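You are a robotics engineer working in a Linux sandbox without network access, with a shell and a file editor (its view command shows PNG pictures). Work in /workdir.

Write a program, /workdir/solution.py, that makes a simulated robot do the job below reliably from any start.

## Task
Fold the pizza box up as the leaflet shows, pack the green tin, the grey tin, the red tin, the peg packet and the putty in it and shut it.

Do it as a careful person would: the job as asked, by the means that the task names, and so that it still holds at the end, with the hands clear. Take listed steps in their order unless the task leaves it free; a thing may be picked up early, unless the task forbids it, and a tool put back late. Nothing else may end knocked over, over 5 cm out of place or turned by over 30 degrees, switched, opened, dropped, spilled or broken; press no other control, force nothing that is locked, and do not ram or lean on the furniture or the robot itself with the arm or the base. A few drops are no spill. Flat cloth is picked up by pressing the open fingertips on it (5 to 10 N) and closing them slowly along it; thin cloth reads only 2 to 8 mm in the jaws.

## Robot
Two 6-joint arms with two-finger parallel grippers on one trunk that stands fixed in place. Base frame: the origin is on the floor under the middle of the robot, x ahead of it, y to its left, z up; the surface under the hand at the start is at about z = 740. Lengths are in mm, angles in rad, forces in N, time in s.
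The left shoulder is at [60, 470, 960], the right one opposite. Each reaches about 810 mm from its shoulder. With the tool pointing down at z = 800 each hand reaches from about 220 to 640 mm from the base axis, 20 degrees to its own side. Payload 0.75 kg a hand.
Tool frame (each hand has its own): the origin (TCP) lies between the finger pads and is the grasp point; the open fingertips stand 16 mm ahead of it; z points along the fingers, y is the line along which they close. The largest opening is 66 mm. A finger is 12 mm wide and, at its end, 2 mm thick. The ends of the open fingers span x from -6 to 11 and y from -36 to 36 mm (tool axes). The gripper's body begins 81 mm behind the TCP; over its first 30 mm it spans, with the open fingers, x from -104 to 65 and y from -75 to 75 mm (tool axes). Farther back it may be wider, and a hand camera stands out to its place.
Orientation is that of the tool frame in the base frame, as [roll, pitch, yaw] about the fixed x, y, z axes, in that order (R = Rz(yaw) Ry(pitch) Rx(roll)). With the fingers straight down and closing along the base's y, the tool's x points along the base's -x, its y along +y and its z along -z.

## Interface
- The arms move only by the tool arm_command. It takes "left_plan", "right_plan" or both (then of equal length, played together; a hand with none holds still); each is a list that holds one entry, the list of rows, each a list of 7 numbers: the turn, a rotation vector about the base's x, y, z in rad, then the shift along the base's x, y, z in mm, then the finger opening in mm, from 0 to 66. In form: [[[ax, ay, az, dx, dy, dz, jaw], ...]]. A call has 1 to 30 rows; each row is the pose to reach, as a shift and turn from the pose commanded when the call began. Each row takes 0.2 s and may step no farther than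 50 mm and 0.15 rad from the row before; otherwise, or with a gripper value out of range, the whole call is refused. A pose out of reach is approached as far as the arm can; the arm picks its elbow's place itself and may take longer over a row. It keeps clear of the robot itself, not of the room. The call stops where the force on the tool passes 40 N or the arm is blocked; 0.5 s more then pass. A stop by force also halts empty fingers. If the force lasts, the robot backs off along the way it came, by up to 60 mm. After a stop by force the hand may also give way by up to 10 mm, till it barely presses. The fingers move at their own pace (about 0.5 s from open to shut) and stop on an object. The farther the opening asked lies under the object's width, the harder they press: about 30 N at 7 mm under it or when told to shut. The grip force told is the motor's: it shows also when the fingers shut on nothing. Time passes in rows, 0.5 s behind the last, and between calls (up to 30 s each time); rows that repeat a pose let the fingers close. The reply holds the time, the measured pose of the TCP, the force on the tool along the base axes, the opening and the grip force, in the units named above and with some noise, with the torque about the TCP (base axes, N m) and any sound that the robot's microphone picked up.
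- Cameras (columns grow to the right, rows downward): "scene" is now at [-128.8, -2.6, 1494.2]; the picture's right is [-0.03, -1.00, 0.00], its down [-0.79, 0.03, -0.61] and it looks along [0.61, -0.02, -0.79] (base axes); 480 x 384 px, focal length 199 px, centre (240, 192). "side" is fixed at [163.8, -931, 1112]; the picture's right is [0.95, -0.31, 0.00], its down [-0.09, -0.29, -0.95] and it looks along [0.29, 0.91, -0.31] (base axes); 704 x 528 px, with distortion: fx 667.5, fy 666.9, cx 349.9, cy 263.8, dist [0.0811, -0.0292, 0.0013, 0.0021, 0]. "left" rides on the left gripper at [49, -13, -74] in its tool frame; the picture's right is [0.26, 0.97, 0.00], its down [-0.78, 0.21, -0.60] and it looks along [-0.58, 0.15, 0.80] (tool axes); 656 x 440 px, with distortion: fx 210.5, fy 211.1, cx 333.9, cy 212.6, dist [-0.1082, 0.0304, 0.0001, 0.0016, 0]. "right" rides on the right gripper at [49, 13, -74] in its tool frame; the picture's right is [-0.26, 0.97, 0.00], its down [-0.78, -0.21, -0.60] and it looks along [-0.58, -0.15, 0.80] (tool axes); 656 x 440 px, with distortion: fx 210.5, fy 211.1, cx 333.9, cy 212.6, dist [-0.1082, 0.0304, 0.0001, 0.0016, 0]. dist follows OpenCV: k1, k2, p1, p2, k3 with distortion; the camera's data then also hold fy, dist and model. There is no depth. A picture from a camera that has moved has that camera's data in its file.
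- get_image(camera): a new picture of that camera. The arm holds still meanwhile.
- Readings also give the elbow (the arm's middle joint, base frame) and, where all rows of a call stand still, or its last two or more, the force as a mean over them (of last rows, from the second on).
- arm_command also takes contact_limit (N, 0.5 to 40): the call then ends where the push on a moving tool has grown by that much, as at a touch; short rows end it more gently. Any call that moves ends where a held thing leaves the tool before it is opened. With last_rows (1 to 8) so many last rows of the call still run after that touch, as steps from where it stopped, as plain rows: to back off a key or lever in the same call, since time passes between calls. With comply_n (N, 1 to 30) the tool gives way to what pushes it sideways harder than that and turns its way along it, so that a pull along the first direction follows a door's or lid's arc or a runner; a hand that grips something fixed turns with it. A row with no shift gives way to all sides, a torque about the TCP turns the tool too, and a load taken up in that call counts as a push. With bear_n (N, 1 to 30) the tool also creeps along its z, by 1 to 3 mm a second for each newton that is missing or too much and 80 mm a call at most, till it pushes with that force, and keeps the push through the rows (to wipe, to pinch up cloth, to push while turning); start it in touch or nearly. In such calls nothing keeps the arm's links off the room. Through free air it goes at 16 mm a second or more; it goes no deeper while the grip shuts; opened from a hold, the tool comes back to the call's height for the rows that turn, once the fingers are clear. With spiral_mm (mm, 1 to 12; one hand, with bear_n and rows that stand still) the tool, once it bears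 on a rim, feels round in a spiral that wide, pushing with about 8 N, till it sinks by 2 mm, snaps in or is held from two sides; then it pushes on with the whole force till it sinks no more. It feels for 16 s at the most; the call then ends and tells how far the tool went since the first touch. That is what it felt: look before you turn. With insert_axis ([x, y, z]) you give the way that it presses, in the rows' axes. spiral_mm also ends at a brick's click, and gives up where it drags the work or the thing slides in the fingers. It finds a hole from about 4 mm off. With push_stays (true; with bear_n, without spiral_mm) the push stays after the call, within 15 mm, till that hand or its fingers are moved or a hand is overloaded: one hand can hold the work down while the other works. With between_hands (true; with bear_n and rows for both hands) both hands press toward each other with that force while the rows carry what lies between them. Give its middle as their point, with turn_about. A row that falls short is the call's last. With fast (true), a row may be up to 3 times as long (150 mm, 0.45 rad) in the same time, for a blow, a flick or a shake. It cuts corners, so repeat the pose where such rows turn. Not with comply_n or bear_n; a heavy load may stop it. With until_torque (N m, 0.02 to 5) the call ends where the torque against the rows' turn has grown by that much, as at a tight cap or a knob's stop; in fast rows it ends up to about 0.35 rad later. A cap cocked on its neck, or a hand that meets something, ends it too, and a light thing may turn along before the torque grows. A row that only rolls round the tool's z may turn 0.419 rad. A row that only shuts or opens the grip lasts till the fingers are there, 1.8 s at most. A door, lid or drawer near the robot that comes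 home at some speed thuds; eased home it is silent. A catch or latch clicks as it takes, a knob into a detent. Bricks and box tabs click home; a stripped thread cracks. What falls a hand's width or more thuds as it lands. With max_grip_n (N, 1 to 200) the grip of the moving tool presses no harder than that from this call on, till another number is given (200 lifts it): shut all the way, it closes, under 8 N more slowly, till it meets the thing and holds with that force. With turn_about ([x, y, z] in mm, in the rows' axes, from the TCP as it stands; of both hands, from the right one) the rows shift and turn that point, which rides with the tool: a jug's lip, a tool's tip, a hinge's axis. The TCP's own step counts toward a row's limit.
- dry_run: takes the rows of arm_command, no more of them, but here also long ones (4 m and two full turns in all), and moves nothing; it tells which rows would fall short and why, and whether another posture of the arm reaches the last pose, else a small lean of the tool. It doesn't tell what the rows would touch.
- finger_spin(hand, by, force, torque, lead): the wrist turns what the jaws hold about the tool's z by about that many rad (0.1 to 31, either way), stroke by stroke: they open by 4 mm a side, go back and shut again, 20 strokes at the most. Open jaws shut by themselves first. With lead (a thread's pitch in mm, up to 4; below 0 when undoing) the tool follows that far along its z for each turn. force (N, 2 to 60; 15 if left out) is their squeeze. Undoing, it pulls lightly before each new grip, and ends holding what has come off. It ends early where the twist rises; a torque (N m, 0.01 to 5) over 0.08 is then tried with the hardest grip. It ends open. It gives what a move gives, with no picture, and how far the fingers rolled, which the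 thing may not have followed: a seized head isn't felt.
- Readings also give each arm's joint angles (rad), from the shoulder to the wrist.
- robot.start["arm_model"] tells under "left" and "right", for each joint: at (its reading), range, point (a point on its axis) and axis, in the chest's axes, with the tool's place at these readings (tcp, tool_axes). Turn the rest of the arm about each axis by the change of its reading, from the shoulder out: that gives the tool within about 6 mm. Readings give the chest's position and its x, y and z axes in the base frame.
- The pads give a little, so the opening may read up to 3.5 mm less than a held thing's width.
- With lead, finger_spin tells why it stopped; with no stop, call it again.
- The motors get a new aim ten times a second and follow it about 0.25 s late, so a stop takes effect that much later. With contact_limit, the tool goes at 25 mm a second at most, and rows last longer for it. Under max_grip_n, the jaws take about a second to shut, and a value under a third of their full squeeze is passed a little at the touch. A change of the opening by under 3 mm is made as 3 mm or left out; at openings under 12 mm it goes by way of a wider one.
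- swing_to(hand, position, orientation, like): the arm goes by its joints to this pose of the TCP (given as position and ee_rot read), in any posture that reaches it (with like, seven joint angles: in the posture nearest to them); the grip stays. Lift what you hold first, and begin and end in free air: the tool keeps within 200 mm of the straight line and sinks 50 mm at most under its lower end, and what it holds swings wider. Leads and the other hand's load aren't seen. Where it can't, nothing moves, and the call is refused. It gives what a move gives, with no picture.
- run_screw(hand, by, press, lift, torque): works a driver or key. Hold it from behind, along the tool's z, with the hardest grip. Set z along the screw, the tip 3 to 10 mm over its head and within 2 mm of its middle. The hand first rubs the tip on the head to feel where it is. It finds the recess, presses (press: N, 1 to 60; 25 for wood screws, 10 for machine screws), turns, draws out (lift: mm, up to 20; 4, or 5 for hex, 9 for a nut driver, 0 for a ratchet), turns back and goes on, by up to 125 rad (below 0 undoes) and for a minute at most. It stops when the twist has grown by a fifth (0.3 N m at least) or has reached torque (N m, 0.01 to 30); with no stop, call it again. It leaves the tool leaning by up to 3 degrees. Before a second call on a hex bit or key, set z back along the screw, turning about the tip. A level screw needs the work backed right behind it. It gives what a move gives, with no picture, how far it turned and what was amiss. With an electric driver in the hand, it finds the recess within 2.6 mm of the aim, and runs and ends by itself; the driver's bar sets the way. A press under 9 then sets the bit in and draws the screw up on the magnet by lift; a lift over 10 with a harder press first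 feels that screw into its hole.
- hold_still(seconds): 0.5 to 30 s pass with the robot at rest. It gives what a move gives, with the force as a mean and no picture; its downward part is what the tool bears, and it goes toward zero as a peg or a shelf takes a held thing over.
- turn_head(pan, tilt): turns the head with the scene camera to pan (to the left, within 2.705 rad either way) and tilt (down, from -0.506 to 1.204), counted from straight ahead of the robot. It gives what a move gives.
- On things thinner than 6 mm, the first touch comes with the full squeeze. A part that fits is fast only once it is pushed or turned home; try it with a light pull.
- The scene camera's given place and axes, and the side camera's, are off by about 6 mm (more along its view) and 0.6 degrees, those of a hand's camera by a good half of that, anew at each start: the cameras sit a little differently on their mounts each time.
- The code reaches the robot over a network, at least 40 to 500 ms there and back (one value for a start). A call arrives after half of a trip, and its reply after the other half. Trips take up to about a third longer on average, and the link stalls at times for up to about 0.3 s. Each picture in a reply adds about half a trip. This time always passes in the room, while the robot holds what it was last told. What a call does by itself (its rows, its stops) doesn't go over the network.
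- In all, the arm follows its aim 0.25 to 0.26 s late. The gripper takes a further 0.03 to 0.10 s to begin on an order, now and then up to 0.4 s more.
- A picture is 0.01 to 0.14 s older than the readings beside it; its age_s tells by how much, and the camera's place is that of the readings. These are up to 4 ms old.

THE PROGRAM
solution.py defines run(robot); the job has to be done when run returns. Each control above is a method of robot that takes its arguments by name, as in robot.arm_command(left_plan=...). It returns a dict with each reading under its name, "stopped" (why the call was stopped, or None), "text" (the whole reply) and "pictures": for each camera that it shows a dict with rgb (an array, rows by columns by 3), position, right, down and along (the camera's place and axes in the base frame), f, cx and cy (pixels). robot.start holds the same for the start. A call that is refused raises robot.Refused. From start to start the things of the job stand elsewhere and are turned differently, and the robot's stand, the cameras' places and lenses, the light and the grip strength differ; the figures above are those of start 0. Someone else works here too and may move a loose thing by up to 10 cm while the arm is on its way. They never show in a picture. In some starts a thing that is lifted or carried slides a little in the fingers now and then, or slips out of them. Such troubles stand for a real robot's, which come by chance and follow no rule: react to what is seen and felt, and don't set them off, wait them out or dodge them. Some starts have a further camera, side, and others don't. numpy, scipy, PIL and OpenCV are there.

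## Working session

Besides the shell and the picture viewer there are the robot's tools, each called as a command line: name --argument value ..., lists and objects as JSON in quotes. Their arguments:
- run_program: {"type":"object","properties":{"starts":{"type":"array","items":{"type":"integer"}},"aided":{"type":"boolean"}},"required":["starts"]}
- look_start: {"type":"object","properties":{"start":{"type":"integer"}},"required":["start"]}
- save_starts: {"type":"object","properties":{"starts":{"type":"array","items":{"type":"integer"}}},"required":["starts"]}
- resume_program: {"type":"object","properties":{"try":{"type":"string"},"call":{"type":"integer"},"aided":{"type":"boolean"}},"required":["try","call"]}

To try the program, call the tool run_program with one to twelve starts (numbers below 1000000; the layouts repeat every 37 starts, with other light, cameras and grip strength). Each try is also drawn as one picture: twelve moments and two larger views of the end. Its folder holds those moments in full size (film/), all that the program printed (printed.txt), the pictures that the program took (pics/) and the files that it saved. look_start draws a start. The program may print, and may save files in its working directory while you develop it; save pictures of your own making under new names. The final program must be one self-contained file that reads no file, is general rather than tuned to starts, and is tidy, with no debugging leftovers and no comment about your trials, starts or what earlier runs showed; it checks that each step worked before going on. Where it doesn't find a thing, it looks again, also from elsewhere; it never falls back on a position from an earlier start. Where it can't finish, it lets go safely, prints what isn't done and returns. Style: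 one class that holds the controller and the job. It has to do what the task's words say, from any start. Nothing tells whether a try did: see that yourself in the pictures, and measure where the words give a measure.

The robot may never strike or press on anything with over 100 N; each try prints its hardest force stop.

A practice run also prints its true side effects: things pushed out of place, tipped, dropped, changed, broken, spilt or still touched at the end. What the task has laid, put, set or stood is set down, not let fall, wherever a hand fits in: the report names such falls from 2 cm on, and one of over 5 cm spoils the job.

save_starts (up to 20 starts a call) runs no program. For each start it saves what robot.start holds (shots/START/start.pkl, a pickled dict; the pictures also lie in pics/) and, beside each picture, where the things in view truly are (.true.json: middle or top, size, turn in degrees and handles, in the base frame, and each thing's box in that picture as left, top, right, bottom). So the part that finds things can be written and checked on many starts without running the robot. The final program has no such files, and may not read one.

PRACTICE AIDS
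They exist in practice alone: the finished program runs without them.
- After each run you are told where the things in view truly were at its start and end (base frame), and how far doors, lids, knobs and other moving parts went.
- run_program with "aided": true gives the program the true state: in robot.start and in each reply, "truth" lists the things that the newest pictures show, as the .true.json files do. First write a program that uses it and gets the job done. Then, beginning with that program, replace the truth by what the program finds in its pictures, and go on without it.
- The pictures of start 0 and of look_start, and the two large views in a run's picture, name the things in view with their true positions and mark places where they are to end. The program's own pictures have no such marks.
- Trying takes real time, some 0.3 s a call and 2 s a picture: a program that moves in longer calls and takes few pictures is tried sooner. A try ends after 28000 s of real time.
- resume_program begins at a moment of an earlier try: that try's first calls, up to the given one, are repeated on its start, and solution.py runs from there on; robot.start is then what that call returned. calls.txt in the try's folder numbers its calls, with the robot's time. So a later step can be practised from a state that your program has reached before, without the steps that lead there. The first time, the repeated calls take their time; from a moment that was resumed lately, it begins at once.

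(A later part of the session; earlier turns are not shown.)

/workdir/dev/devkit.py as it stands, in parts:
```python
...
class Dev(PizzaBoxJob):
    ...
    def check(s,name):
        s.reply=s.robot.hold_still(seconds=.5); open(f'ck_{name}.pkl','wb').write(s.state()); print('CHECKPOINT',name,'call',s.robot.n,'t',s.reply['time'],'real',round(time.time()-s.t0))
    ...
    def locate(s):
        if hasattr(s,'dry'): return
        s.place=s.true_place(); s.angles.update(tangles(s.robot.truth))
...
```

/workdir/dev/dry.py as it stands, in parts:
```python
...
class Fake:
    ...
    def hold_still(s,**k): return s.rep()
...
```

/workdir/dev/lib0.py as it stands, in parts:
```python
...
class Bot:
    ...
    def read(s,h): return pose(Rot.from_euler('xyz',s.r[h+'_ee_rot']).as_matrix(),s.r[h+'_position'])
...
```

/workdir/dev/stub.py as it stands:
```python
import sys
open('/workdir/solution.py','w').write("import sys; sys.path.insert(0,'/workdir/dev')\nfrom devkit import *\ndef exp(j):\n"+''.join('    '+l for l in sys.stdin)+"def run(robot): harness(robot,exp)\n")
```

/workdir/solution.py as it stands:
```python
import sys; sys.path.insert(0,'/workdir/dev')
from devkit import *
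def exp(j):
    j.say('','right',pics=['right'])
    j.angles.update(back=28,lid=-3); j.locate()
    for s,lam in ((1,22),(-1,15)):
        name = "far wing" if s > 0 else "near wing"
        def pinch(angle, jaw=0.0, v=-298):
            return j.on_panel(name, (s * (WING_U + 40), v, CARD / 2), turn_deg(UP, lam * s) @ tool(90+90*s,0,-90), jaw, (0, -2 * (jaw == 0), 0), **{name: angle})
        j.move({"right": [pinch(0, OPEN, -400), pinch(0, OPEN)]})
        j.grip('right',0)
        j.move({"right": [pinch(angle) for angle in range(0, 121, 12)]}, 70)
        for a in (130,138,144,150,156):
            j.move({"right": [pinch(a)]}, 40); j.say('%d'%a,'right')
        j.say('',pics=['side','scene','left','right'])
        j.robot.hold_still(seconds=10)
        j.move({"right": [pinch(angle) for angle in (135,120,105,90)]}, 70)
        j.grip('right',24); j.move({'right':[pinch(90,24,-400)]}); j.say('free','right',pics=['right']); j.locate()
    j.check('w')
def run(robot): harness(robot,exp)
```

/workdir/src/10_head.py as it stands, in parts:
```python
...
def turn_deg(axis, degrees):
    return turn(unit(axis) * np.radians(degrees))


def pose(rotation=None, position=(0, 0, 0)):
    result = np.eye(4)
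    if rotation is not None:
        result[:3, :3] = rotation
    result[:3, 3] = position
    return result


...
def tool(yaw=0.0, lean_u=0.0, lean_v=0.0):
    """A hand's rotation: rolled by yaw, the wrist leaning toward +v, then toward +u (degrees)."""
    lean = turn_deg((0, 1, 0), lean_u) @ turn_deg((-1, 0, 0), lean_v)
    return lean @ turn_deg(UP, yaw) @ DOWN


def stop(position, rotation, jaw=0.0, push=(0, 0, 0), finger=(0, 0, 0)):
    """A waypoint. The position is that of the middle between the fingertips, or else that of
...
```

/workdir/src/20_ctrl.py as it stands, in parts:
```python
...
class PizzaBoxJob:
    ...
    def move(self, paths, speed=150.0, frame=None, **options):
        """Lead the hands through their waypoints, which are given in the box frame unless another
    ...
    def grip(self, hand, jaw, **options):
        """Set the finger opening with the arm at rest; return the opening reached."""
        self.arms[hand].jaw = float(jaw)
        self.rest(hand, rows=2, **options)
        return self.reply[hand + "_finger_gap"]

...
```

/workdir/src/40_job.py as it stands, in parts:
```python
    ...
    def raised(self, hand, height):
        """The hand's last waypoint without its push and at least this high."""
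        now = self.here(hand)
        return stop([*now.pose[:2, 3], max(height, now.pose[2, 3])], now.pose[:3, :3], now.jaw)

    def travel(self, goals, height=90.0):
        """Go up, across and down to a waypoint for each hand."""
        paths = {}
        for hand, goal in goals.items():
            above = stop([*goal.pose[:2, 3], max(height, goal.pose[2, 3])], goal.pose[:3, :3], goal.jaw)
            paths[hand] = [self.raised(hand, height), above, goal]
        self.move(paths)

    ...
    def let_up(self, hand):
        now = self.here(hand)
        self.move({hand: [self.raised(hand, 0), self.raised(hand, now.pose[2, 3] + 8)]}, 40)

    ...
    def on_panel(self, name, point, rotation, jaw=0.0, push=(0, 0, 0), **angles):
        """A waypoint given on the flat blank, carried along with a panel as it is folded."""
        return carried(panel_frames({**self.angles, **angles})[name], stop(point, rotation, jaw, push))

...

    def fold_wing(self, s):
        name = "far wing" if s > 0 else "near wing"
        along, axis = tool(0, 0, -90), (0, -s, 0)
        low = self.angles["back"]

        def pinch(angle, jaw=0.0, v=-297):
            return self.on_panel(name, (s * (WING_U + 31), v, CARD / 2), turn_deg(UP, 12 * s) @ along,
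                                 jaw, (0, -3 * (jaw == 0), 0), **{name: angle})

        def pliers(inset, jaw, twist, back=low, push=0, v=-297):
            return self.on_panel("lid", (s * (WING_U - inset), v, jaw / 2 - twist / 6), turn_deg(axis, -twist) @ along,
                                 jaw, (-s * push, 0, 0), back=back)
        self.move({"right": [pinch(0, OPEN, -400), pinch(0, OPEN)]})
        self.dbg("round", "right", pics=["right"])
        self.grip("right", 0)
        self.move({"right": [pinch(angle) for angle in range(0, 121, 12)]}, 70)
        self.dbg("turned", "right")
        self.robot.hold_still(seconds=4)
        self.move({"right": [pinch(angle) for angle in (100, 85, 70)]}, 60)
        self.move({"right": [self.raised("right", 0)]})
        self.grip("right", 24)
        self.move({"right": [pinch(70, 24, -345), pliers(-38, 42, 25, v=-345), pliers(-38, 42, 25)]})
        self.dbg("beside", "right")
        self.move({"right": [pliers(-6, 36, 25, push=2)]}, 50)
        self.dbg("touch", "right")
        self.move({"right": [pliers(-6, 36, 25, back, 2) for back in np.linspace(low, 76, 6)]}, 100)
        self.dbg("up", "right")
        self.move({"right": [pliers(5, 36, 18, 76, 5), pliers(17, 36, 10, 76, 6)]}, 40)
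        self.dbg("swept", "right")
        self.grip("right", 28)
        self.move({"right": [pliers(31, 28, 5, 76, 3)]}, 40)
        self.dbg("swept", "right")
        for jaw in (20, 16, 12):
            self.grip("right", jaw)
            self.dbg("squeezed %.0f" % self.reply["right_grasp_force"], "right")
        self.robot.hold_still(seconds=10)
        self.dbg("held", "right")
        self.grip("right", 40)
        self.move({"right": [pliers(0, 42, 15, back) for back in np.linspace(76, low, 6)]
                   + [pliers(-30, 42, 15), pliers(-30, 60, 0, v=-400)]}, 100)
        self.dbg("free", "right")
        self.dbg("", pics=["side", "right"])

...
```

resume_program --try "040_start2" --call 150 --aided true

```text
start 2: the program ran to its end; ended at 464 s after 37 calls; force stops 0; side effects: pz box is still touched; picture: runs/046_start2/film.png
truly, at the start (base frame, mm): pizza box middle [361.0, -26.0, 741.0], turned -178.0 degrees; green tin middle [562.0, 15.0, 752.0], turned 104.0 degrees; pizza box inside top [361.0, -28.0, 743.0], turned -178.0 degrees; grey tin middle [579.0, 99.0, 752.0], turned 154.0 degrees; red tin middle [635.0, 72.0, 752.0], turned 96.0 degrees; peg packet middle [601.0, -87.0, 749.0], turned 168.0 degrees; putty middle [592.0, -183.0, 750.0], turned 64.0 degrees; pizza box inner wall middle [354.0, 156.0, 741.0], turned to -0.0 degrees (shut 90.0, open 0.0); pizza box wall top middle [355.0, 127.0, 741.0], turned to -0.0 degrees (shut 90.0, open 0.0); pizza box front wall middle [356.0, 97.0, 741.0], turned to -0.0 degrees (shut 90.0, open 0.0); pizza box right front ear middle [238.0, 92.0, 741.0], turned to -0.0 degrees (shut 90.0, open 0.0); pizza box back wall middle [366.0, -149.0, 741.0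], turned to -0.0 degrees (shut 90.0, open 0.0); pizza box right back ear middle [248.0, -153.0, 741.0], turned to 0.0 degrees (shut 90.0, open 0.0); pizza box left front ear middle [474.0, 101.0, 741.0], turned to -0.0 degrees (shut 90.0, open 0.0); pizza box right side middle [243.0, -31.0, 741.0], turned to 0.0 degrees (shut 90.0, open 0.0); pizza box lid middle [371.0, -267.0, 741.0], turned to 0.0 degrees (shut 90.0, open 0.0)
truly, at the end (base frame, mm): pizza box middle [394.0, -13.0, 741.0], turned -178.0 degrees; pizza box inside top [394.0, -15.0, 743.0], turned -178.0 degrees; red tin middle [635.0, 72.0, 752.0], turned 96.0 degrees; peg packet middle [601.0, -87.0, 749.0], turned 168.0 degrees; putty middle [592.0, -183.0, 750.0], turned 64.0 degrees; pizza box right back ear middle [335.0, -109.0, 768.0], turned to 89.0 degrees (shut 90.0, open 0.0); pizza box left back ear middle [459.0, -105.0, 768.0], turned to 88.9 degrees (shut 90.0, open 0.0); pizza box back wall middle [398.0, -133.0, 754.0], turned to 28.7 degrees (shut 90.0, open 0.0); pizza box right side middle [302.0, -16.0, 768.0], turned to 89.7 degrees (shut 90.0, open 0.0); pizza box left side middle [486.0, -11.0, 768.0], turned to 89.6 degrees (shut 90.0, open 0.0); pizza box lid flap middle [404.0, -343.0, 851.0], turned to -8.7 degrees (shut 90.0, open 0.0); pizza box inner wall middle [391.0, 76.0, 769.0], turned to 97.5 degrees (shut 90.0, open 0.0); pizza box front wall middle [391.0, 83.0, 768.0], turned to 89.5 degrees (shut 90.0, open 0.0); pizza box wall top middle [391.0, 80.0, 795.0], turned to 81.7 degrees (shut 90.0, open 0.0); pizza box right front ear middle [329.0, 78.0, 768.0], turned to 89.6 degrees (shut 90.0, open 0.0); pizza box right lid wing middle [313.0, -236.0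, 826.0], turned to 89.6 degrees (shut 90.0, open 0.0)
truly, parts that move: pizza box inner wall turns from 90 (shut) to 0 (open) degrees: -0 at the start, -0 to 97.5 on the way, 97.5 at the end; pizza box wall top turns from 90 (shut) to 0 (open) degrees: -0 at the start, -0 to 81.7 on the way, 81.7 at the end; pizza box front wall turns from 90 (shut) to 0 (open) degrees: -0 at the start, -0 to 89.5 on the way, 89.5 at the end; pizza box right front ear turns from 90 (shut) to 0 (open) degrees: -0 at the start, -0 to 89.6 on the way, 89.6 at the end; pizza box back wall turns from 90 (shut) to 0 (open) degrees: -0 at the start, -0 to 30.4 on the way, 28.7 at the end; pizza box right back ear turns from 90 (shut) to 0 (open) degrees: 0 at the start, 0 to 89.1 on the way, 89 at the end; pizza box left front ear turns from 90 (shut) to 0 (open) degrees: -0 at the start, -0 to 89.6 on the way, 89.6 at the end; pizza box right side turns from 90 (shut) to 0 (open) degrees: 0 at the start, 0 to 89.8 on the way, 89.7 at the end
```

```bash
cd /workdir; ./o | cut -c1-220; W=1500 python3 dev/sheet.py - side,scene,right 152-999 4 -380,120,220
```

```text
== /workdir/runs/046_start2
[151]  R [   0.8 -282.2  238.7] e[ 0.8 -0.1 -0.2] g50 f[ 0  1 -4] |
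[156] 130 R [  61.1 -264.1  115.4] e[-0.1  0.  -2.6] g2 f[ 7  3 -5] | FW=128 back=30 lid=-5
[157] 138 R [  57.2 -265.2  112.5] e[ 0.   0.6 -2. ] g2 f[ 3  3 -2] | FW=136 box=393 -14 741 y2 t0 flap=-2.4 lid=-4.7
[158] 144 R [  54.3 -267.   109.4] e[-0.2  0.1 -2.1] g2 f[1 4 0] | FW=141 back=29 box=393 -14 741 y1 t0 flap=-14 lid=-4.6
[159] 150 R [  52.2 -268.4  105.6] e[-0.1  0.3 -2.8] g2 f[2 3 1] | FW=147 flap=-23 lid=-4.9
[160] 156 R [  49.5 -269.7  103.3] e[-0.9  0.6 -1.7] g2 f[3 4 0] | FW=153 back=30 lid=-6
[164]  |
[169] free R [  87.7 -354.4  169.3] e[ 0.8 -2.1 -0.8] g24 f[ 0  0 -3] | FW=88 back=27 flap=0
[173] 130 R [ -63.5 -269.   113.7] e[-2.3 -2.5 -0.7] g2 f[-8  0  3] | NW=130 lid=-1.7
[174] 138 R [ -59.5 -270.5  110.4] e[-2.3 -2.3 -0.5] g2 f[-10   0   2] | NW=137 flap=-7 lid=-1.6
[175] 144 R [ -56.8 -272.7  106.6] e[-2.2 -3.2 -1.3] g2 f[-10  -1   2] | NW=143 back=26 box=394 -14 741 y1 t0 flap=-12
[176] 150 R [ -54.6 -274.1  103.6] e[-2.3 -3.2 -1.1] g2 f[-9 -2  3] | NW=147 flap=-18 lid=-2.0
[177] 156 R [ -53.1 -275.5  100.6] e[-2.7 -3.1 -0.7] g2 f[-8 -2  2] | NW=151 back=28 flap=-22 lid=-4.5
[181]  | NW=152 back=29 box=394 -14 741 y2 t0 flap=-21 lid=-6
[186] free R [ -86.6 -354.2  164.1] e[ 0.3  1.5 -0.6] g24 f[ 0  0 -4] | NW=90 box=394 -13 741 y2 t0 flap=-9
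CHECKPOINT w call 187 t 464.0 real 144
real 144
```

```bash
cd /workdir; python3 - <<'E'
s=open('src/40_job.py').read()
s=s[:s.index('    def fold_wing(')]+'''    def fold_wing(self, s):
        name = "far wing" if s > 0 else "near wing"
        rotation = turn_deg(UP, 4 + 18 * s) @ tool(90 + 90 * s, 0, -90)

        def pinch(angle, jaw=0.0, v=-298):
            return self.on_panel(name, (s * (WING_U + 40), v, CARD / 2), rotation, jaw,
                                 (0, -2 * (jaw == 0), 0), **{name: angle})
        self.move({"right": [pinch(0, OPEN, -400), pinch(0, OPEN)]})
        self.grip("right", 0)
        self.move({"right": [pinch(angle) for angle in range(0, 157, 12)]}, 70)
        self.dbg("turned", "right")
        self.robot.hold_still(seconds=12)
        self.move({"right": [pinch(angle) for angle in (135, 120, 105, 90)]}, 70)
        self.grip("right", 24)
        self.move({"right": [pinch(90, 24, -400)]})
        self.dbg("free", "right", pics=["right"])

    def fold_flap(self):
        def pinch(flap, jaw=0.0, depth=27):
            return self.on_panel("flap", (0, depth - FLAP_END_V, CARD / 2), tool(0, 0, -90), jaw, flap=flap)
        self.move({"right": [pinch(0, OPEN, -30), pinch(0, OPEN)]})
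        self.grip("right", 0)
        self.move({"right": [pinch(flap) for flap in range(0, 121, 12)]}, 70)
        self.dbg("turned", "right")
        self.robot.hold_still(seconds=8)
        self.move({"right": [pinch(flap) for flap in (105, 90, 72)]}, 70)
        self.grip("right", 40)
        self.move({"right": [pinch(72, 40, -40)]})
        self.dbg("free", "right", pics=["right"])
        self.angles["flap"] = 70

    def shut(self):
        def behind(back, lid, reach, lean, force=0.0, gap=0.0):
            touch = self.on_panel("lid", (0, -TOP_V - reach, -gap), DOWN, 0, (0, 0, force), back=back, lid=lid)
            return stop(touch.pose[:3, 3], tool(0, 0, -lean), 0, touch.push)

        def tuck(lid, flap, force=0.0):
            touch = self.on_panel("flap", (0, -FLAP_V - 28, 0), DOWN, 0, (0, 0, force), back=89, lid=lid, flap=flap)
            return stop(touch.pose[:3, 3], tool(0, 0, 50), 0, touch.push)
        back, lid = self.angles["back"], self.angles["lid"]
        self.travel({"left": stop((0, EAR_V, 14), tool(), 36), "right": behind(back, lid, 215, 60, gap=20)}, 180)
        self.grip("left", 0)
        self.move({"left": [stop((0, EAR_V, 14), tool(), 0, (0, 0, -10))]})
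        self.move({"right": [behind(back, lid, 165, 60, gap=20)]}, 80)
        self.dbg("under", "right", pics=["side"])
        for args in ((40, 0, 165, 62), (55, 0, 160, 62), (70, 0, 125, 58), (88, 0, 85, 50, 1), (90, 15, 85, 45, 4), (90, 30, 85, 38, 4)):
            self.move({"right": [behind(*args)]}, 60)
            self.dbg("up", "right")
        self.move({"left": [self.raised("left", 0)]})
        self.grip("left", 30)
        self.move({"left": [stop((0, EAR_V, 66), tool(0, 0, 8), 30), stop((0, 150, 90), tool(0, 0, 50))]}, 80)
        self.dbg("left away", "right", pics=["side", "scene", "left"])
        for args in ((90, 40, 85, 34, 4), (90, 50, 85, 30, 4), (90, 60, 85, 27, 4), (90, 71, 85, 25, 3)):
            self.move({"right": [behind(*args)]}, 40)
            self.dbg("down", "right")
        self.dbg("", pics=["side", "left"])
        for args in ((72, 45), (72, 70, 1), (72, 90, 2), (72, 108, 3)):
            self.move({"left": [tuck(*args)]}, 40)
            self.dbg("tuck", "left")
        self.move({"left": [tuck(81, 100, 3)], "right": [behind(90, 81, 85, 25, 5)]}, 30)
        self.dbg("in", "left", "right", pics=["side", "left"])
        self.move({"left": [stop((0, 130, 75), tool(0, 0, 50))]}, 40)
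        self.dbg("left away", "right")
        self.move({"right": [behind(90, 91, 85, 25, 10)]}, 30)
        self.dbg("home", "right")
        self.robot.hold_still(seconds=10)
        self.let_up("right")
        self.move({"right": [self.raised("right", 130)]})
        self.dbg("free", "right")
        self.robot.hold_still(seconds=20)
        self.dbg("later", "right", pics=["side", "scene", "left"])
'''
open('src/40_job.py','w').write(s)
E
echo /workdir/runs/046_start2/ck_w.pkl > dev/resume.txt
python3 dev/stub.py <<'E'
j.say('','right',pics=['right']); j.locate()
j.fold_flap(); j.let_up('left'); j.locate(); j.check('flap')
j.shut()
E
python3 dev/dry.py | tail -12
```

```text
dry ok, calls 223 robot time 55
```

resume_program --try "046_start2" --call 187 --aided true

```text
start 2: the program ran to its end; ended at 578 s after 50 calls; force stops 0; side effects: none; picture: runs/047_start2/film.png
truly, at the start (base frame, mm): pizza box middle [361.0, -26.0, 741.0], turned -178.0 degrees; green tin middle [562.0, 15.0, 752.0], turned 104.0 degrees; pizza box inside top [361.0, -28.0, 743.0], turned -178.0 degrees; grey tin middle [579.0, 99.0, 752.0], turned 154.0 degrees; red tin middle [635.0, 72.0, 752.0], turned 96.0 degrees; peg packet middle [601.0, -87.0, 749.0], turned 168.0 degrees; putty middle [592.0, -183.0, 750.0], turned 64.0 degrees; pizza box inner wall middle [354.0, 156.0, 741.0], turned to -0.0 degrees (shut 90.0, open 0.0); pizza box wall top middle [355.0, 127.0, 741.0], turned to -0.0 degrees (shut 90.0, open 0.0); pizza box front wall middle [356.0, 97.0, 741.0], turned to -0.0 degrees (shut 90.0, open 0.0); pizza box right front ear middle [238.0, 92.0, 741.0], turned to -0.0 degrees (shut 90.0, open 0.0); pizza box back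 wall middle [366.0, -149.0, 741.0], turned to -0.0 degrees (shut 90.0, open 0.0); pizza box right back ear middle [248.0, -153.0, 741.0], turned to 0.0 degrees (shut 90.0, open 0.0); pizza box left front ear middle [474.0, 101.0, 741.0], turned to -0.0 degrees (shut 90.0, open 0.0); pizza box right side middle [243.0, -31.0, 741.0], turned to 0.0 degrees (shut 90.0, open 0.0); pizza box lid middle [371.0, -267.0, 741.0], turned to 0.0 degrees (shut 90.0, open 0.0)
truly, at the end (base frame, mm): pizza box middle [403.0, -10.0, 741.0], turned -178.0 degrees; green tin middle [562.0, 15.0, 752.0], turned 104.0 degrees; grey tin middle [579.0, 99.0, 752.0], turned 154.0 degrees; red tin middle [635.0, 72.0, 752.0], turned 96.0 degrees; peg packet middle [601.0, -87.0, 749.0], turned 168.0 degrees; putty middle [592.0, -183.0, 750.0], turned 64.0 degrees; pizza box wall top middle [400.0, 83.0, 794.0], turned to 90.6 degrees (shut 90.0, open 0.0); pizza box lid flap middle [400.0, 73.0, 816.0], turned to 89.4 degrees (shut 90.0, open 0.0); pizza box front wall middle [400.0, 87.0, 768.0], turned to 89.5 degrees (shut 90.0, open 0.0); pizza box lid middle [403.0, -21.0, 816.0], turned to 79.9 degrees (shut 90.0, open 0.0); pizza box right lid wing middle [316.0, -16.0, 797.0], turned to 89.6 degrees (shut 90.0, open 0.0); pizza box back wall middle [406.0, -108.0, 768.0], turned to 86.4 degrees (shut 90.0, open 0.0); pizza box right side middle [311.0, -13.0, 768.0], turned to 89.6 degrees (shut 90.0, open 0.0); pizza box right back ear middle [344.0, -106.0, 768.0], turned to 89.4 degrees (shut 90.0, open 0.0); small gun middle [395.0, 396.0, 747.0], turned -90.0 degrees; small gun middle [445.0, 396.0, 747.0], turned -90.0 degrees
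truly, parts that move: pizza box inner wall turns from 90 (shut) to 0 (open) degrees: -0 at the start, -0 to 98.4 on the way, 88.6 at the end; pizza box wall top turns from 90 (shut) to 0 (open) degrees: -0 at the start, -0 to 90.6 on the way, 90.6 at the end; pizza box front wall turns from 90 (shut) to 0 (open) degrees: -0 at the start, -0 to 90 on the way, 89.5 at the end; pizza box right front ear turns from 90 (shut) to 0 (open) degrees: -0 at the start, -0 to 89.6 on the way, 89.6 at the end; pizza box back wall turns from 90 (shut) to 0 (open) degrees: -0 at the start, -0 to 90.5 on the way, 86.4 at the end; pizza box right back ear turns from 90 (shut) to 0 (open) degrees: 0 at the start, 0 to 89.4 on the way, 89.4 at the end; pizza box left front ear turns from 90 (shut) to 0 (open) degrees: -0 at the start, -0 to 89.6 on the way, 89.6 at the end; pizza box right side turns from 90 (shut) to 0 (open) degrees: 0 at the start, 0 to 89.8 on the way, 89.6 at the end
```

```bash
cd /workdir; ./o | cut -c1-220; W=1500 python3 dev/sheet.py - side,scene,left 152-999 4 -280,160,220
```

```text
== /workdir/runs/047_start2
[188]  R [ -92.8 -354.3  164.5] e[ 0.1  1.1 -0.3] g24 f[-1  2 -4] |
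[191] turned R [  -1.2 -293.9  116.7] e[-1.2 -1.1  0.2] g2 f[-7 -6  3] | back=27 flap=118 lid=0
[196] free R [   0.1 -300.3  191. ] e[ 0.1 -3.7  0.2] g40 f[-1  0 -4] | back=28 flap=70 inner=97
CHECKPOINT flap call 198 t 494.0 real 57
[203] under R [  -0.2 -304.5   75.2] e[-0.2 -2.1 -0.4] g0 f[1 0 2] | box=395 -15 741 y2 t0 inner=98 lid=-1.5
[204] up R [  -0.9 -265.   138.2] e[-0.9 -0.5 -2.3] g0 f[-1  0 -5] | box=395 -15 742 y2 t0 lid=0
[205] up R [  -0.9 -222.2  173.7] e[-0.9 -2.3 -1.4] g0 f[ 0 -2 -4] | lid=2.0
[206] up R [  -0.5 -159.7  168.5] e[-0.5 -0.9  0.3] g0 f[-5 -3  1] | lid=4.3
[207] up R [   1.8 -102.   140.5] e[1.8 0.8 1.2] g0 f[-5 -4  2] | back=85 box=395 -15 741 y2 t0 lid=7
[208] up R [  0.8 -75.1 137.8] e[0.8 0.9 0.9] g0 f[-5 -6  1] | back=91 box=395 -15 742 y2 t0 lid=15
[209] up R [  0.5 -54.1 127.6] e[ 0.5  1.2 -1.1] g0 f[-5 -6  1] | lid=31
[215] left away R [ -1.2 -51.1 127.6] e[-1.2  4.2 -1.1] g0 f[-3 -3  2] | FBE=90 box=394 -2 741 y2 t0 flap=69 lid=26
[216] down R [ -1.5 -41.2 119.8] e[-1.5  1.8 -0.6] g0 f[-5 -6  3] | box=394 -1 741 y2 t0 lid=34
[217] down R [ -2.  -31.5 108.6] e[-2.   0.9 -1.5] g0 f[-4 -5  3] | lid=45
[218] down R [ -2.2 -23.5  95.1] e[-2.2  0.2 -3. ] g0 f[-5 -5  4] | lid=57
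[219] down R [ -2.5 -16.9  80.8] e[-2.5 -0.2 -2.6] g0 f[-4 -6  3] | back=90 box=393 -2 741 y2 t0 lid=69
[221]  |
[222] tuck L [  1.1 101.8 103.3] e[1.1 0.5 0.4] g0 f[-6  4  2] | back=91 box=394 -2 741 y2 t0 lid=70
[223] tuck L [ 3.1 96.4 94.1] e[3.1 2.2 1. ] g0 f[-4  5  3] | back=90 box=394 -6 741 y2 t0 flap=77 lid=73
[224] tuck L [ 2.3 88.3 87.9] e[ 2.3  2.4 -0. ] g0 f[-4  5  3] | back=88 box=394 -11 741 y2 t0 flap=86 lid=77
[225] tuck L [ 3.8 80.7 85. ] e[ 3.8  3.3 -1. ] g0 f[-5  8  2] | FBE=89 back=86 box=396 -13 741 y2 t0 flap=100 lid=78
[228] in L [ 5.3 84.5 64.1] e[5.3 0.4 6. ] g0 f[2 3 6] R [  1.1 -12.3  77.4] e[1.1 0.6 8.3] g0 f[ -9 -13  17] | back=91 box=397 -18 741 y3 t0 flap=96 inner=89 lid=76 top=90
[229] left away R [  1.7 -11.4  77.5] e[1.7 1.4 8.4] g0 f[-6 -9 14] | box=397 -17 741 y3 t0 flap=95 front=89 top=91
[230] home R [ 4.6 -8.3 77. ] e[ 4.6  3.3 22.7] g0 f[-10 -11  30] | box=400 -14 741 y2 t0
[233] free R [  1.7 -13.3 129.5] e[ 1.7 -1.7 -0.5] g0 f[ 0  1 -3] | back=86 box=403 -10 741 y2 t0 flap=89 front=90 lid=80
[237] later R [  1.7 -13.3 129.5] e[ 1.7 -1.7 -0.5] g0 f[ 0  1 -3] |
real 192
```

View /workdir/tmp/a.png

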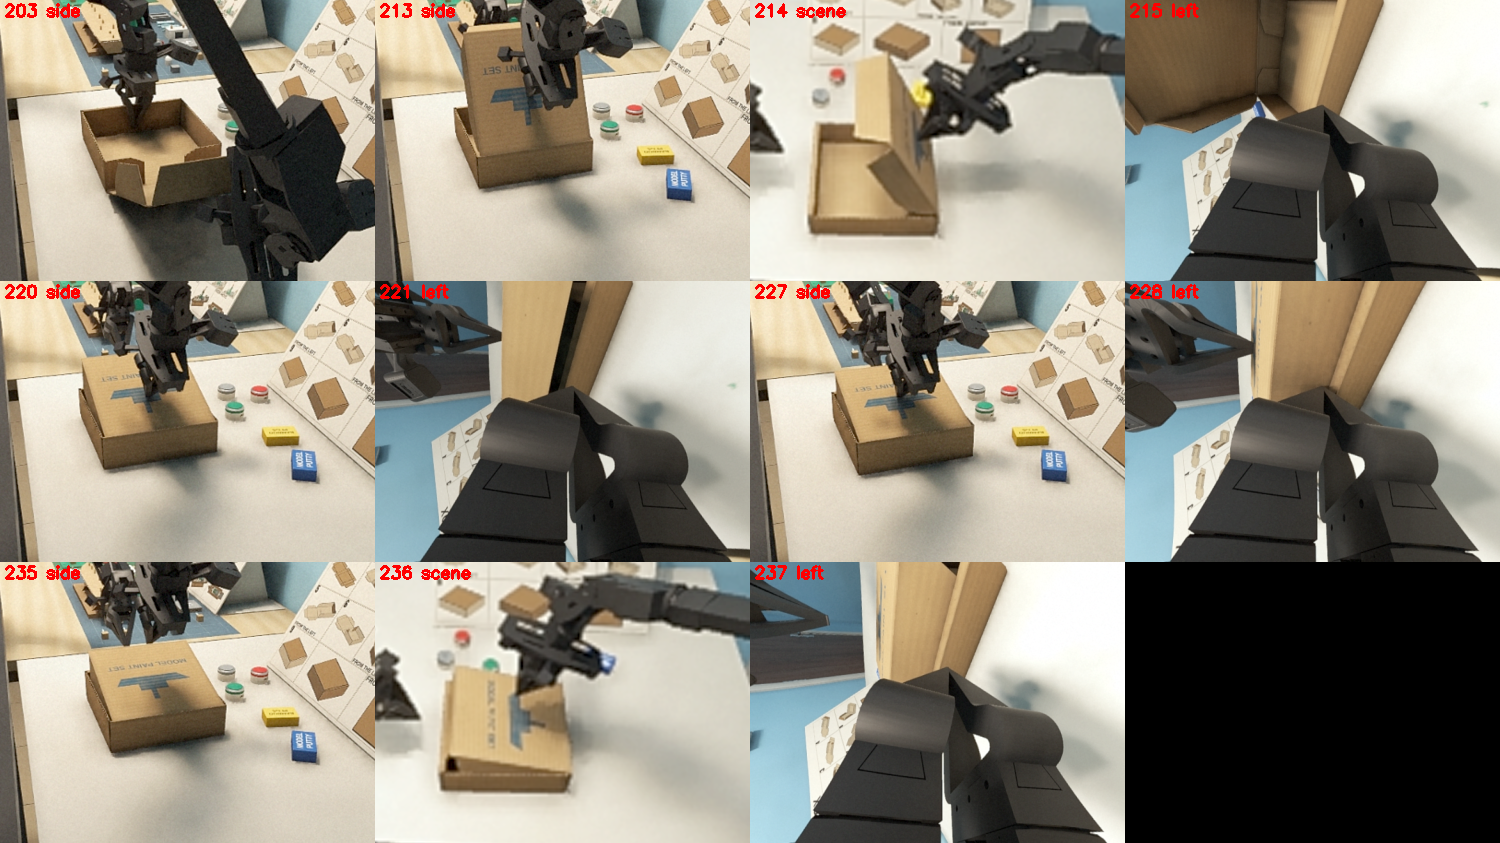

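```bash
cd /workdir; python3 - <<'E'
s=open('src/40_job.py').read()
s=s[:s.index('        def tuck(')]+'''        def hook(v, w, force=0.0, jaw=20):
            return stop((0, v, w), tool(0, 0, 45), jaw, (0, 0, -force), (0, -1, 0))
        back, lid = self.angles["back"], self.angles["lid"]
        self.travel({"left": hook(81, 62, jaw=36), "right": behind(back, lid, 215, 60, gap=20)}, 180)
        self.move({"left": [hook(82, 51, 0, 36), hook(84.5, 51, 2), hook(84.5, 51, 7)]}, 30)
        self.move({"right": [behind(back, lid, 165, 60, gap=20)]}, 80)
        self.dbg("under", "left", pics=["scene"])
        self.move({"right": [behind(*args) for args in (
            (40, 0, 165, 62), (55, 0, 160, 62), (70, 0, 130, 58), (88, 0, 100, 50, 1), (90, 15, 100, 45, 3), (90, 30, 100, 38, 3))]}, 60)
        self.dbg("up", "left", "right")
        for lid in (45, 55, 62, 68, 72, 76, 80, 84):
            self.move({"right": [behind(90, lid, 100, 45 - lid / 4, 3 + 3 * (lid > 65))]}, 40)
            self.dbg("down %d" % lid, "left", "right", pics=["left", "scene"] * (lid in (68, 84)))
        self.move({"left": [hook(84.5, 52, 0, 24), hook(92, 62, 0, 24), hook(130, 90, 0, 24)]}, 40)
        self.dbg("left away", "right")
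        self.move({"right": [behind(90, 91, 100, 22, 10)]}, 30)
        self.dbg("home", "right")
        self.robot.hold_still(seconds=10)
        self.let_up("right")
        self.move({"right": [self.raised("right", 130)]})
        self.dbg("free", "right")
        self.robot.hold_still(seconds=20)
        self.dbg("later", "right", pics=["side", "scene", "left"])
'''
open('src/40_job.py','w').write(s)
E
echo /workdir/runs/047_start2/ck_flap.pkl > dev/resume.txt
python3 dev/stub.py <<'E'
j.shut()
E
python3 dev/dry.py | tail -12
```

```text
dry ok, calls 216 robot time 29
```

resume_program --try "047_start2" --call 198 --aided true

```text
start 2: the program ran to its end; ended at 524 s after 17 calls; force stops 1, the hardest at 40 N; side effects: pz box front is still touched; pz box inner is still touched; pz box lid is still touched; picture: runs/048_start2/film.png
truly, at the start (base frame, mm): pizza box middle [361.0, -26.0, 741.0], turned -178.0 degrees; green tin middle [562.0, 15.0, 752.0], turned 104.0 degrees; pizza box inside top [361.0, -28.0, 743.0], turned -178.0 degrees; grey tin middle [579.0, 99.0, 752.0], turned 154.0 degrees; red tin middle [635.0, 72.0, 752.0], turned 96.0 degrees; peg packet middle [601.0, -87.0, 749.0], turned 168.0 degrees; putty middle [592.0, -183.0, 750.0], turned 64.0 degrees; pizza box inner wall middle [354.0, 156.0, 741.0], turned to -0.0 degrees (shut 90.0, open 0.0); pizza box wall top middle [355.0, 127.0, 741.0], turned to -0.0 degrees (shut 90.0, open 0.0); pizza box front wall middle [356.0, 97.0, 741.0], turned to -0.0 degrees (shut 90.0, open 0.0); pizza box right front ear middle [238.0, 92.0, 741.0], turned to -0.0 degrees (shut 90.0, open 0.0); pizza box back wall middle [366.0, -149.0, 741.0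], turned to -0.0 degrees (shut 90.0, open 0.0); pizza box right back ear middle [248.0, -153.0, 741.0], turned to 0.0 degrees (shut 90.0, open 0.0); pizza box left front ear middle [474.0, 101.0, 741.0], turned to -0.0 degrees (shut 90.0, open 0.0); pizza box right side middle [243.0, -31.0, 741.0], turned to 0.0 degrees (shut 90.0, open 0.0); pizza box lid middle [371.0, -267.0, 741.0], turned to 0.0 degrees (shut 90.0, open 0.0)
truly, at the end (base frame, mm): pizza box middle [405.0, -4.0, 741.0], turned -176.0 degrees; pizza box inside top [405.0, -6.0, 743.0], turned -176.0 degrees; grey tin middle [579.0, 99.0, 752.0], turned 154.0 degrees; red tin middle [635.0, 72.0, 752.0], turned 96.0 degrees; peg packet middle [601.0, -87.0, 749.0], turned 168.0 degrees; putty middle [592.0, -183.0, 750.0], turned 64.0 degrees; pizza box wall top middle [399.0, 89.0, 795.0], turned to 89.9 degrees (shut 90.0, open 0.0); pizza box lid middle [406.0, -17.0, 833.0], turned to 64.4 degrees (shut 90.0, open 0.0); pizza box front wall middle [399.0, 92.0, 768.0], turned to 89.5 degrees (shut 90.0, open 0.0); pizza box inner wall middle [399.0, 85.0, 768.0], turned to 89.3 degrees (shut 90.0, open 0.0); pizza box lid flap middle [399.0, 81.0, 857.0], turned to 69.5 degrees (shut 90.0, open 0.0); pizza box left lid wing middle [493.0, 1.0, 816.0], turned to 88.3 degrees (shut 90.0, open 0.0); pizza box right lid wing middle [318.0, -11.0, 816.0], turned to 89.6 degrees (shut 90.0, open 0.0); pizza box back wall middle [412.0, -100.0, 768.0], turned to 90.5 degrees (shut 90.0, open 0.0); pizza box left side middle [497.0, 2.0, 768.0], turned to 89.6 degrees (shut 90.0, open 0.0); pizza box right side middle [314.0, -11.0, 768.0], turned to 89.6 degrees (shut 90.0, open 0.0)
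truly, parts that move: pizza box inner wall turns from 90 (shut) to 0 (open) degrees: -0 at the start, -0 to 97.5 on the way, 89.3 at the end; pizza box wall top turns from 90 (shut) to 0 (open) degrees: -0 at the start, -0 to 89.9 on the way, 89.9 at the end; pizza box front wall turns from 90 (shut) to 0 (open) degrees: -0 at the start, -0 to 89.5 on the way, 89.5 at the end; pizza box right front ear turns from 90 (shut) to 0 (open) degrees: -0 at the start, -0 to 89.6 on the way, 89.6 at the end; pizza box back wall turns from 90 (shut) to 0 (open) degrees: -0 at the start, -0 to 90.5 on the way, 90.5 at the end; pizza box right back ear turns from 90 (shut) to 0 (open) degrees: 0 at the start, 0 to 89 on the way, 89 at the end; pizza box left front ear turns from 90 (shut) to 0 (open) degrees: -0 at the start, -0 to -0 on the way, -0 at the end; pizza box right side turns from 90 (shut) to 0 (open) degrees: 0 at the start, 0 to 89.7 on the way, 89.6 at the end
```

```bash
cd /workdir; ./o | cut -c1-220; W=1500 python3 dev/sheet.py - side,scene,left 152-999 4 -280,160,220
```

```text
== /workdir/runs/048_start2
[202] under L [ 0.6 91.1 41.3] e[ 0.6 -0.4 -2.7] g21 f[ 3 -1  8] | box=394 -14 741 y2 t0 lid=-1.5
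[203] up L [ 0.5 91.7 40.8] e[ 0.5  0.1 -3.2] g21 f[ 2 -1  8] R [ -0.5 -46.7 142. ] e[-0.5  1.2  0.3] g0 f[-5 -7  0] | back=91 box=394 -13 742 y2 t1 lid=30
[204] down 45 L [ 0.3 91.6 40.7] e[ 0.3  0.  -3.3] g21 f[ 2 -1  7] R [ -0.9 -28.2 126.3] e[-0.9 -1.4  0.2] g0 f[-5 -5  2] | box=394 -13 742 y2 t0 lid=44
[205] down 55 L [ 0.3 91.6 40.6] e[ 0.3  0.  -3.4] g21 f[ 2 -1  8] R [ -1.  -15.6 111.5] e[-1.  -0.1 -1.4] g0 f[-5 -5  1] | box=394 -13 741 y2 t0 lid=55
[206] down 62 L [ 0.3 91.6 40.6] e[ 0.3  0.  -3.4] g21 f[ 2 -1  9] R [ -1.1  -9.4 101.6] e[-1.1 -0.4 -1. ] g0 f[-5 -6  2] | lid=62
[209] down 68 L [ 1.  92.7 40.4] e[ 1.   1.1 -3.6] g21 f[1 2 8] R [ 0.1 -6.8 97.1] e[ 0.1 -2.3  4. ] g0 f[-10 -15  14] | box=395 -12 741 y2 t0 flap=69 inner=96 lid=64 top=83
[210] down 72 L [ 3.  94.7 40.2] e[ 3.   3.1 -3.7] g21 f[1 4 9] R [ 2.6 -4.7 96.9] e[ 2.6 -2.7 10.3] g0 f[-12 -18  18] | box=398 -10 741 y3 t0 inner=94 top=85
[211] down 76 L [ 5.5 97.1 39.6] e[ 5.5  5.6 -4.3] g21 f[2 6 8] R [ 5.7 -2.3 96.6] e[ 5.7 -2.3 16.7] g0 f[-14 -20  24] | box=401 -8 741 y3 t0 inner=92 lid=65 top=88
[212] down 80 L [ 7.4 98.8 39.6] e[ 7.4  7.2 -4.3] g21 f[2 5 8] R [ 8.1 -0.7 96.4] e[ 8.1 -2.4 23.3] g0 f[-15 -22  28] | box=403 -6 741 y4 t0 inner=91 top=89
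  !! call 213 stopped: stopped in row 1 (right hand): the force on the tool passed its limit at 40 N (the readings are from after the stop); the commanded pose is now the measured one
Traceback (most recent call last):
  File "/workdir/dev/devkit.py", line 61, in harness
    try: fn(j)
         ~~^^^
  File "solution.py", line 4, in exp
    j.shut()
    ~~~~~~^^
  File "/tmp/built_5131.py", line 923, in shut
    self.move({"right": [behind(90, lid, 100, 45 - lid / 4, 3 + 3 * (lid > 65))]}, 40)
    ~~~~~~~~~^^^^^^^^^^^^^^^^^^^^^^^^^^^^^^^^^^^^^^^^^^^^^^^^^^^^^^^^^^^^^^^^^^^^^^^^^
  File "/tmp/built_5131.py", line 438, in move
    return self.play(rows, **options)
           ~~~~~~~~~^^^^^^^^^^^^^^^^^
  File "/tmp/built_5131.py", line 472, in play
    raise Setback(reason)
devkit.Setback: stopped in row 1 (right hand): the force on the tool passed its limit at 40 N (the readings are from after the stop); the commanded pose is now the measured one
real 36
```

View /workdir/tmp/a.png

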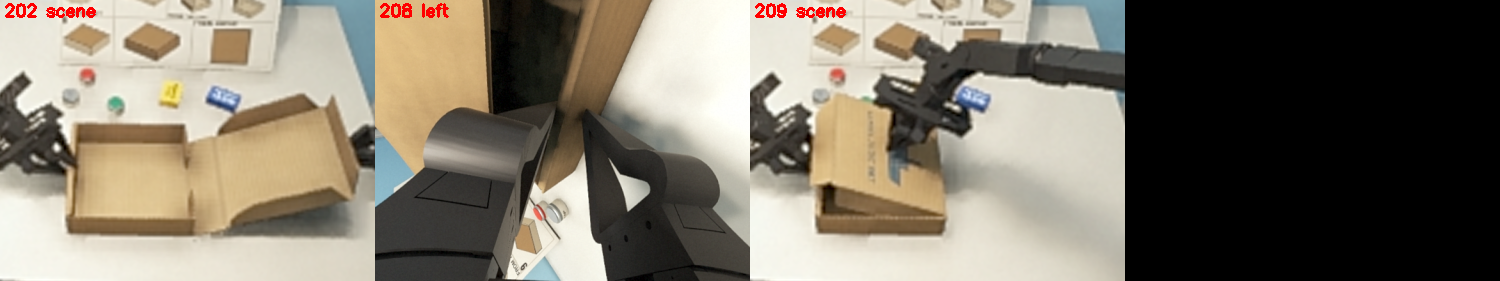

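```bash
cd /workdir; python3 - <<'E'
s=open('src/40_job.py').read()
s=s[:s.index('    def shut(')]+'''    def shut(self):
        def behind(back, lid, reach, lean, jaw=0.0, force=0.0, gap=0.0):
            touch = self.on_panel("lid", (0, -TOP_V - reach, -gap), DOWN, 0, (0, 0, force), back=back, lid=lid)
            return stop(touch.pose[:3, 3], tool(0, 0, -lean), jaw, touch.push, (0, 1, 0))

        def tuck(lid, flap, force=0.0):
            touch = self.on_panel("flap", (0, -FLAP_V - 26, 0), DOWN, 0, (0, 0, force), back=90, lid=lid, flap=flap)
            return stop(touch.pose[:3, 3], tool(0, 0, 50), 0, touch.push)

        def hook(v, w, force=0.0, jaw=20):
            return stop((0, v, w), tool(0, 0, 45), jaw, (0, 0, -force), (0, -1, 0))
        back, lid = self.angles["back"], self.angles["lid"]
        self.travel({"left": hook(81, 62, jaw=36), "right": behind(back, lid, 215, 60, gap=20)}, 180)
        self.move({"left": [hook(82, 50, 0, 36), hook(84.5, 49, 2), hook(84.5, 49, 7)]}, 30)
        self.move({"right": [behind(back, lid, 165, 60, gap=20)]}, 80)
        self.move({"right": [behind(*args) for args in (
            (40, 0, 165, 62), (55, 0, 160, 62), (70, 0, 130, 58), (86, 0, 58, 50, OPEN, 1), (90, 15, 58, 45, OPEN, 5), (90, 30, 58, 38, OPEN, 5),
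            (90, 45, 58, 34, OPEN, 5), (90, 56, 58, 33, OPEN, 4))]}, 50)
        self.dbg("up", "left", "right")
        self.move({"left": [hook(84.5, 50, 0, 24), hook(90, 62, 0, 24), hook(125, 70, 0, 0), tuck(66, 30)]}, 60)
        self.dbg("left away", "right")
        self.move({"right": [behind(90, 67, 58, 33, OPEN, 2)]}, 30)
        self.dbg("down", "right", pics=["scene"])
        for args in ((67, 55), (67, 75, 1), (67, 95, 2), (67, 118, 4)):
            self.move({"left": [tuck(*args)]}, 40)
            self.dbg("tuck", "left", "right")
        for lid, flap in ((74, 114), (81, 108)):
            self.move({"left": [tuck(lid, flap, 4)], "right": [behind(90, lid, 58, 31, OPEN, 4)]}, 30)
            self.dbg("in", "left", "right")
        self.move({"left": [stop((0, 130, 80), tool(0, 0, 50))]}, 40)
        self.dbg("left away", "right")
        self.move({"right": [behind(90, 91, 58, 30, OPEN, 12)]}, 30)
        self.dbg("home", "right")
        self.robot.hold_still(seconds=10)
        self.dbg("home", "right")
        self.let_up("right")
        self.move({"right": [self.raised("right", 130)]})
        self.dbg("free", "right")
        self.robot.hold_still(seconds=20)
        self.dbg("later", "right", pics=["side", "scene", "left"])
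'''
open('src/40_job.py','w').write(s)
E
python3 dev/dry.py | tail -12
```

```text
dry ok, calls 217 robot time 35
```

resume_program --try "047_start2" --call 198 --aided true

```text
start 2: the program ran to its end; ended at 568 s after 23 calls; force stops 0; side effects: pz box lid is still touched; picture: runs/049_start2/film.png
truly, at the start (base frame, mm): pizza box middle [361.0, -26.0, 741.0], turned -178.0 degrees; green tin middle [562.0, 15.0, 752.0], turned 104.0 degrees; pizza box inside top [361.0, -28.0, 743.0], turned -178.0 degrees; grey tin middle [579.0, 99.0, 752.0], turned 154.0 degrees; red tin middle [635.0, 72.0, 752.0], turned 96.0 degrees; peg packet middle [601.0, -87.0, 749.0], turned 168.0 degrees; putty middle [592.0, -183.0, 750.0], turned 64.0 degrees; pizza box inner wall middle [354.0, 156.0, 741.0], turned to -0.0 degrees (shut 90.0, open 0.0); pizza box wall top middle [355.0, 127.0, 741.0], turned to -0.0 degrees (shut 90.0, open 0.0); pizza box front wall middle [356.0, 97.0, 741.0], turned to -0.0 degrees (shut 90.0, open 0.0); pizza box right front ear middle [238.0, 92.0, 741.0], turned to -0.0 degrees (shut 90.0, open 0.0); pizza box back wall middle [366.0, -149.0, 741.0], turned to -0.0 degrees (shut 90.0, open 0.0); pizza box right back ear middle [248.0, -153.0, 741.0], turned to 0.0 degrees (shut 90.0, open 0.0); pizza box left front ear middle [474.0, 101.0, 741.0], turned to -0.0 degrees (shut 90.0, open 0.0); pizza box right side middle [243.0, -31.0, 741.0], turned to 0.0 degrees (shut 90.0, open 0.0); pizza box lid middle [371.0, -267.0, 741.0], turned to 0.0 degrees (shut 90.0, open 0.0)
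truly, at the end (base frame, mm): pizza box middle [395.0, 0.0, 741.0], turned -178.0 degrees; green tin middle [562.0, 15.0, 752.0], turned 104.0 degrees; pizza box inside top [395.0, -2.0, 743.0], turned -178.0 degrees; grey tin middle [579.0, 99.0, 752.0], turned 154.0 degrees; red tin middle [635.0, 72.0, 752.0], turned 96.0 degrees; peg packet middle [601.0, -87.0, 749.0], turned 168.0 degrees; putty middle [592.0, -183.0, 750.0], turned 64.0 degrees; pizza box lid middle [397.0, -65.0, 866.0], turned to 56.3 degrees (shut 90.0, open 0.0); pizza box wall top middle [392.0, 94.0, 795.0], turned to 82.1 degrees (shut 90.0, open 0.0); pizza box front wall middle [392.0, 97.0, 768.0], turned to 89.5 degrees (shut 90.0, open 0.0); pizza box inner wall middle [392.0, 90.0, 769.0], turned to 97.1 degrees (shut 90.0, open 0.0); pizza box left lid wing middle [484.0, -42.0, 858.0], turned to 88.2 degrees (shut 90.0, open 0.0); pizza box right lid wing middle [309.0, -48.0, 858.0], turned to 89.5 degrees (shut 90.0, open 0.0); pizza box lid flap middle [395.0, 9.0, 944.0], turned to 51.3 degrees (shut 90.0, open 0.0); pizza box back wall middle [398.0, -106.0, 766.0], turned to 68.0 degrees (shut 90.0, open 0.0); pizza box left back ear middle [460.0, -92.0, 768.0], turned to 88.2 degrees (shut 90.0, open 0.0)
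truly, parts that move: pizza box inner wall turns from 90 (shut) to 0 (open) degrees: -0 at the start, -0 to 97.4 on the way, 97.1 at the end; pizza box wall top turns from 90 (shut) to 0 (open) degrees: -0 at the start, -0 to 82.1 on the way, 82.1 at the end; pizza box front wall turns from 90 (shut) to 0 (open) degrees: -0 at the start, -0 to 89.5 on the way, 89.5 at the end; pizza box right front ear turns from 90 (shut) to 0 (open) degrees: -0 at the start, -0 to -0 on the way, -0 at the end; pizza box back wall turns from 90 (shut) to 0 (open) degrees: -0 at the start, -0 to 90.5 on the way, 68 at the end; pizza box right back ear turns from 90 (shut) to 0 (open) degrees: 0 at the start, 0 to 90.1 on the way, 89.6 at the end; pizza box left front ear turns from 90 (shut) to 0 (open) degrees: -0 at the start, -0 to 89.6 on the way, 89.6 at the end; pizza box right side turns from 90 (shut) to 0 (open) degrees: 0 at the start, 0 to 89.6 on the way, 89.6 at the end
```

```bash
cd /workdir; ./o | cut -c1-220; W=1500 python3 dev/sheet.py - side,scene,left 152-999 4 -180,160,120
```

```text
== /workdir/runs/049_start2
[203] up L [ 0.1 91.5 40.2] e[ 0.1 -0.  -1.8] g22 f[0 0 8] R [  0.6 -76.6  70.2] e[0.6 0.3 0.1] g66 f[-3 -5  4] | FBE=90 NBE=90 back=91 lid=55
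[204] left away R [  0.3 -75.7  69.4] e[ 0.3  1.3 -0.6] g66 f[-3 -4  3] | lid=56
[206] down R [  4.3 -71.5  69.3] e[ 4.3 -0.   8.9] g66 f[-7 -9 13] | box=398 -8 741 y2 t0 flap=71 lid=55
[207] tuck L [  2.6  98.3 111.4] e[ 2.6  3.7 -1.9] g0 f[-1  2  1] R [  4.5 -69.7  65.9] e[4.5 1.8 5.6] g66 f[-3 -4  6] | back=90 box=397 -8 741 y2 t0 flap=77 lid=60
[208] tuck L [  2.5  91.5 104.2] e[ 2.5  2.6 -2.1] g0 f[-5  5  1] R [  4.4 -69.6  65.5] e[4.4 1.9 5.2] g66 f[-3 -4  6] | flap=89
[209] tuck L [ 2.2 82.8 99.6] e[ 2.2  1.6 -2. ] g0 f[-4  6  3] R [  4.5 -69.5  65.5] e[4.5 2.  5.2] g66 f[-2 -5  6] | flap=102
[210] tuck L [ 2.2 71.8 98.3] e[ 2.2  0.8 -1.6] g0 f[-4  6 -2] R [  4.5 -69.1  65.7] e[4.5 2.3 5.4] g66 f[-3 -6  9] | back=91 flap=116 lid=59
[211] in L [ 1.5 76.1 79.3] e[ 1.5 -0.9  0.4] g0 f[2 0 1] R [  4.  -66.8  60.8] e[4.  2.7 6. ] g66 f[-3 -5  8] | back=90 lid=66
[212] in L [-0.1 79.5 57.6] e[-0.1 -1.9  0.4] g0 f[ 2 -1  1] R [  3.3 -65.   53.8] e[3.3 2.8 5.9] g66 f[-3 -4 10] | box=396 -8 741 y2 t0 flap=114 lid=74
[213] left away R [  2.4 -65.5  48.6] e[2.4 2.3 0.8] g66 f[1 1 4] | box=396 -9 741 y2 t0 flap=66 lid=79
[214] home R [  1.4 -65.5  40.9] e[1.4 1.6 2.6] g66 f[-3 -3 16] | box=395 -10 741 y2 t0 flap=36 lid=87
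[215] home R [  1.4 -65.5  40.9] e[1.4 1.6 2.6] g66 f[-3 -3 16] | back=91 flap=32
[217] free R [ -0.1 -67.3 128.7] e[-0.1 -0.1 -1.3] g66 f[ 0  0 -3] | back=69 box=395 0 741 y2 t0 flap=51 lid=56
[221] later R [ -0.1 -67.3 128.7] e[-0.1 -0.1 -1.3] g66 f[ 0  0 -3] | FBE=88 back=68
real 107
```

View /workdir/tmp/a.png

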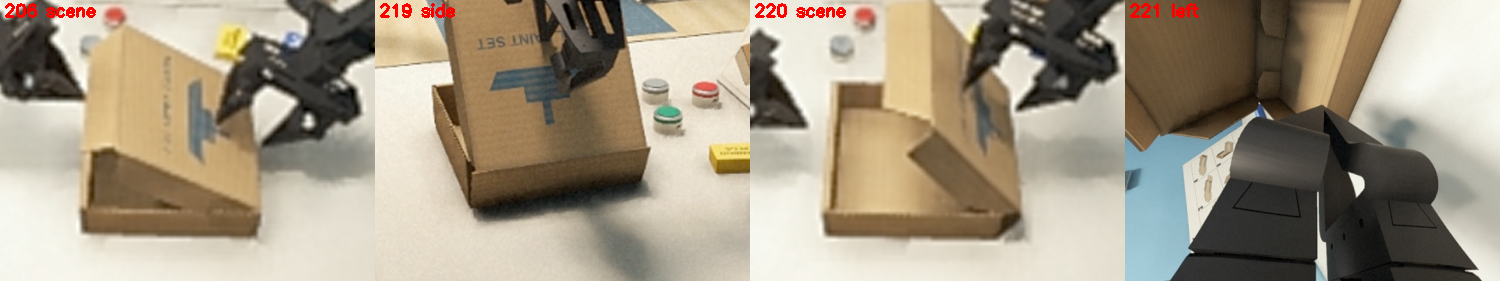

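```bash
cd /workdir; sed -i 's/hook(125, 70, 0, 0), tuck(66, 30)\]/hook(128, 70, 0, 0), hook(122, 135, 0, 0)]/; s/((67, 55), (67, 75, 1)/((67, 60), (67, 75, 1)/; s/behind(90, lid, 58, 31, OPEN, 4)/behind(90, lid, 58, 31, OPEN, 8)/' src/40_job.py; python3 dev/dry.py | tail -12
```

```text
dry ok, calls 217 robot time 35
```

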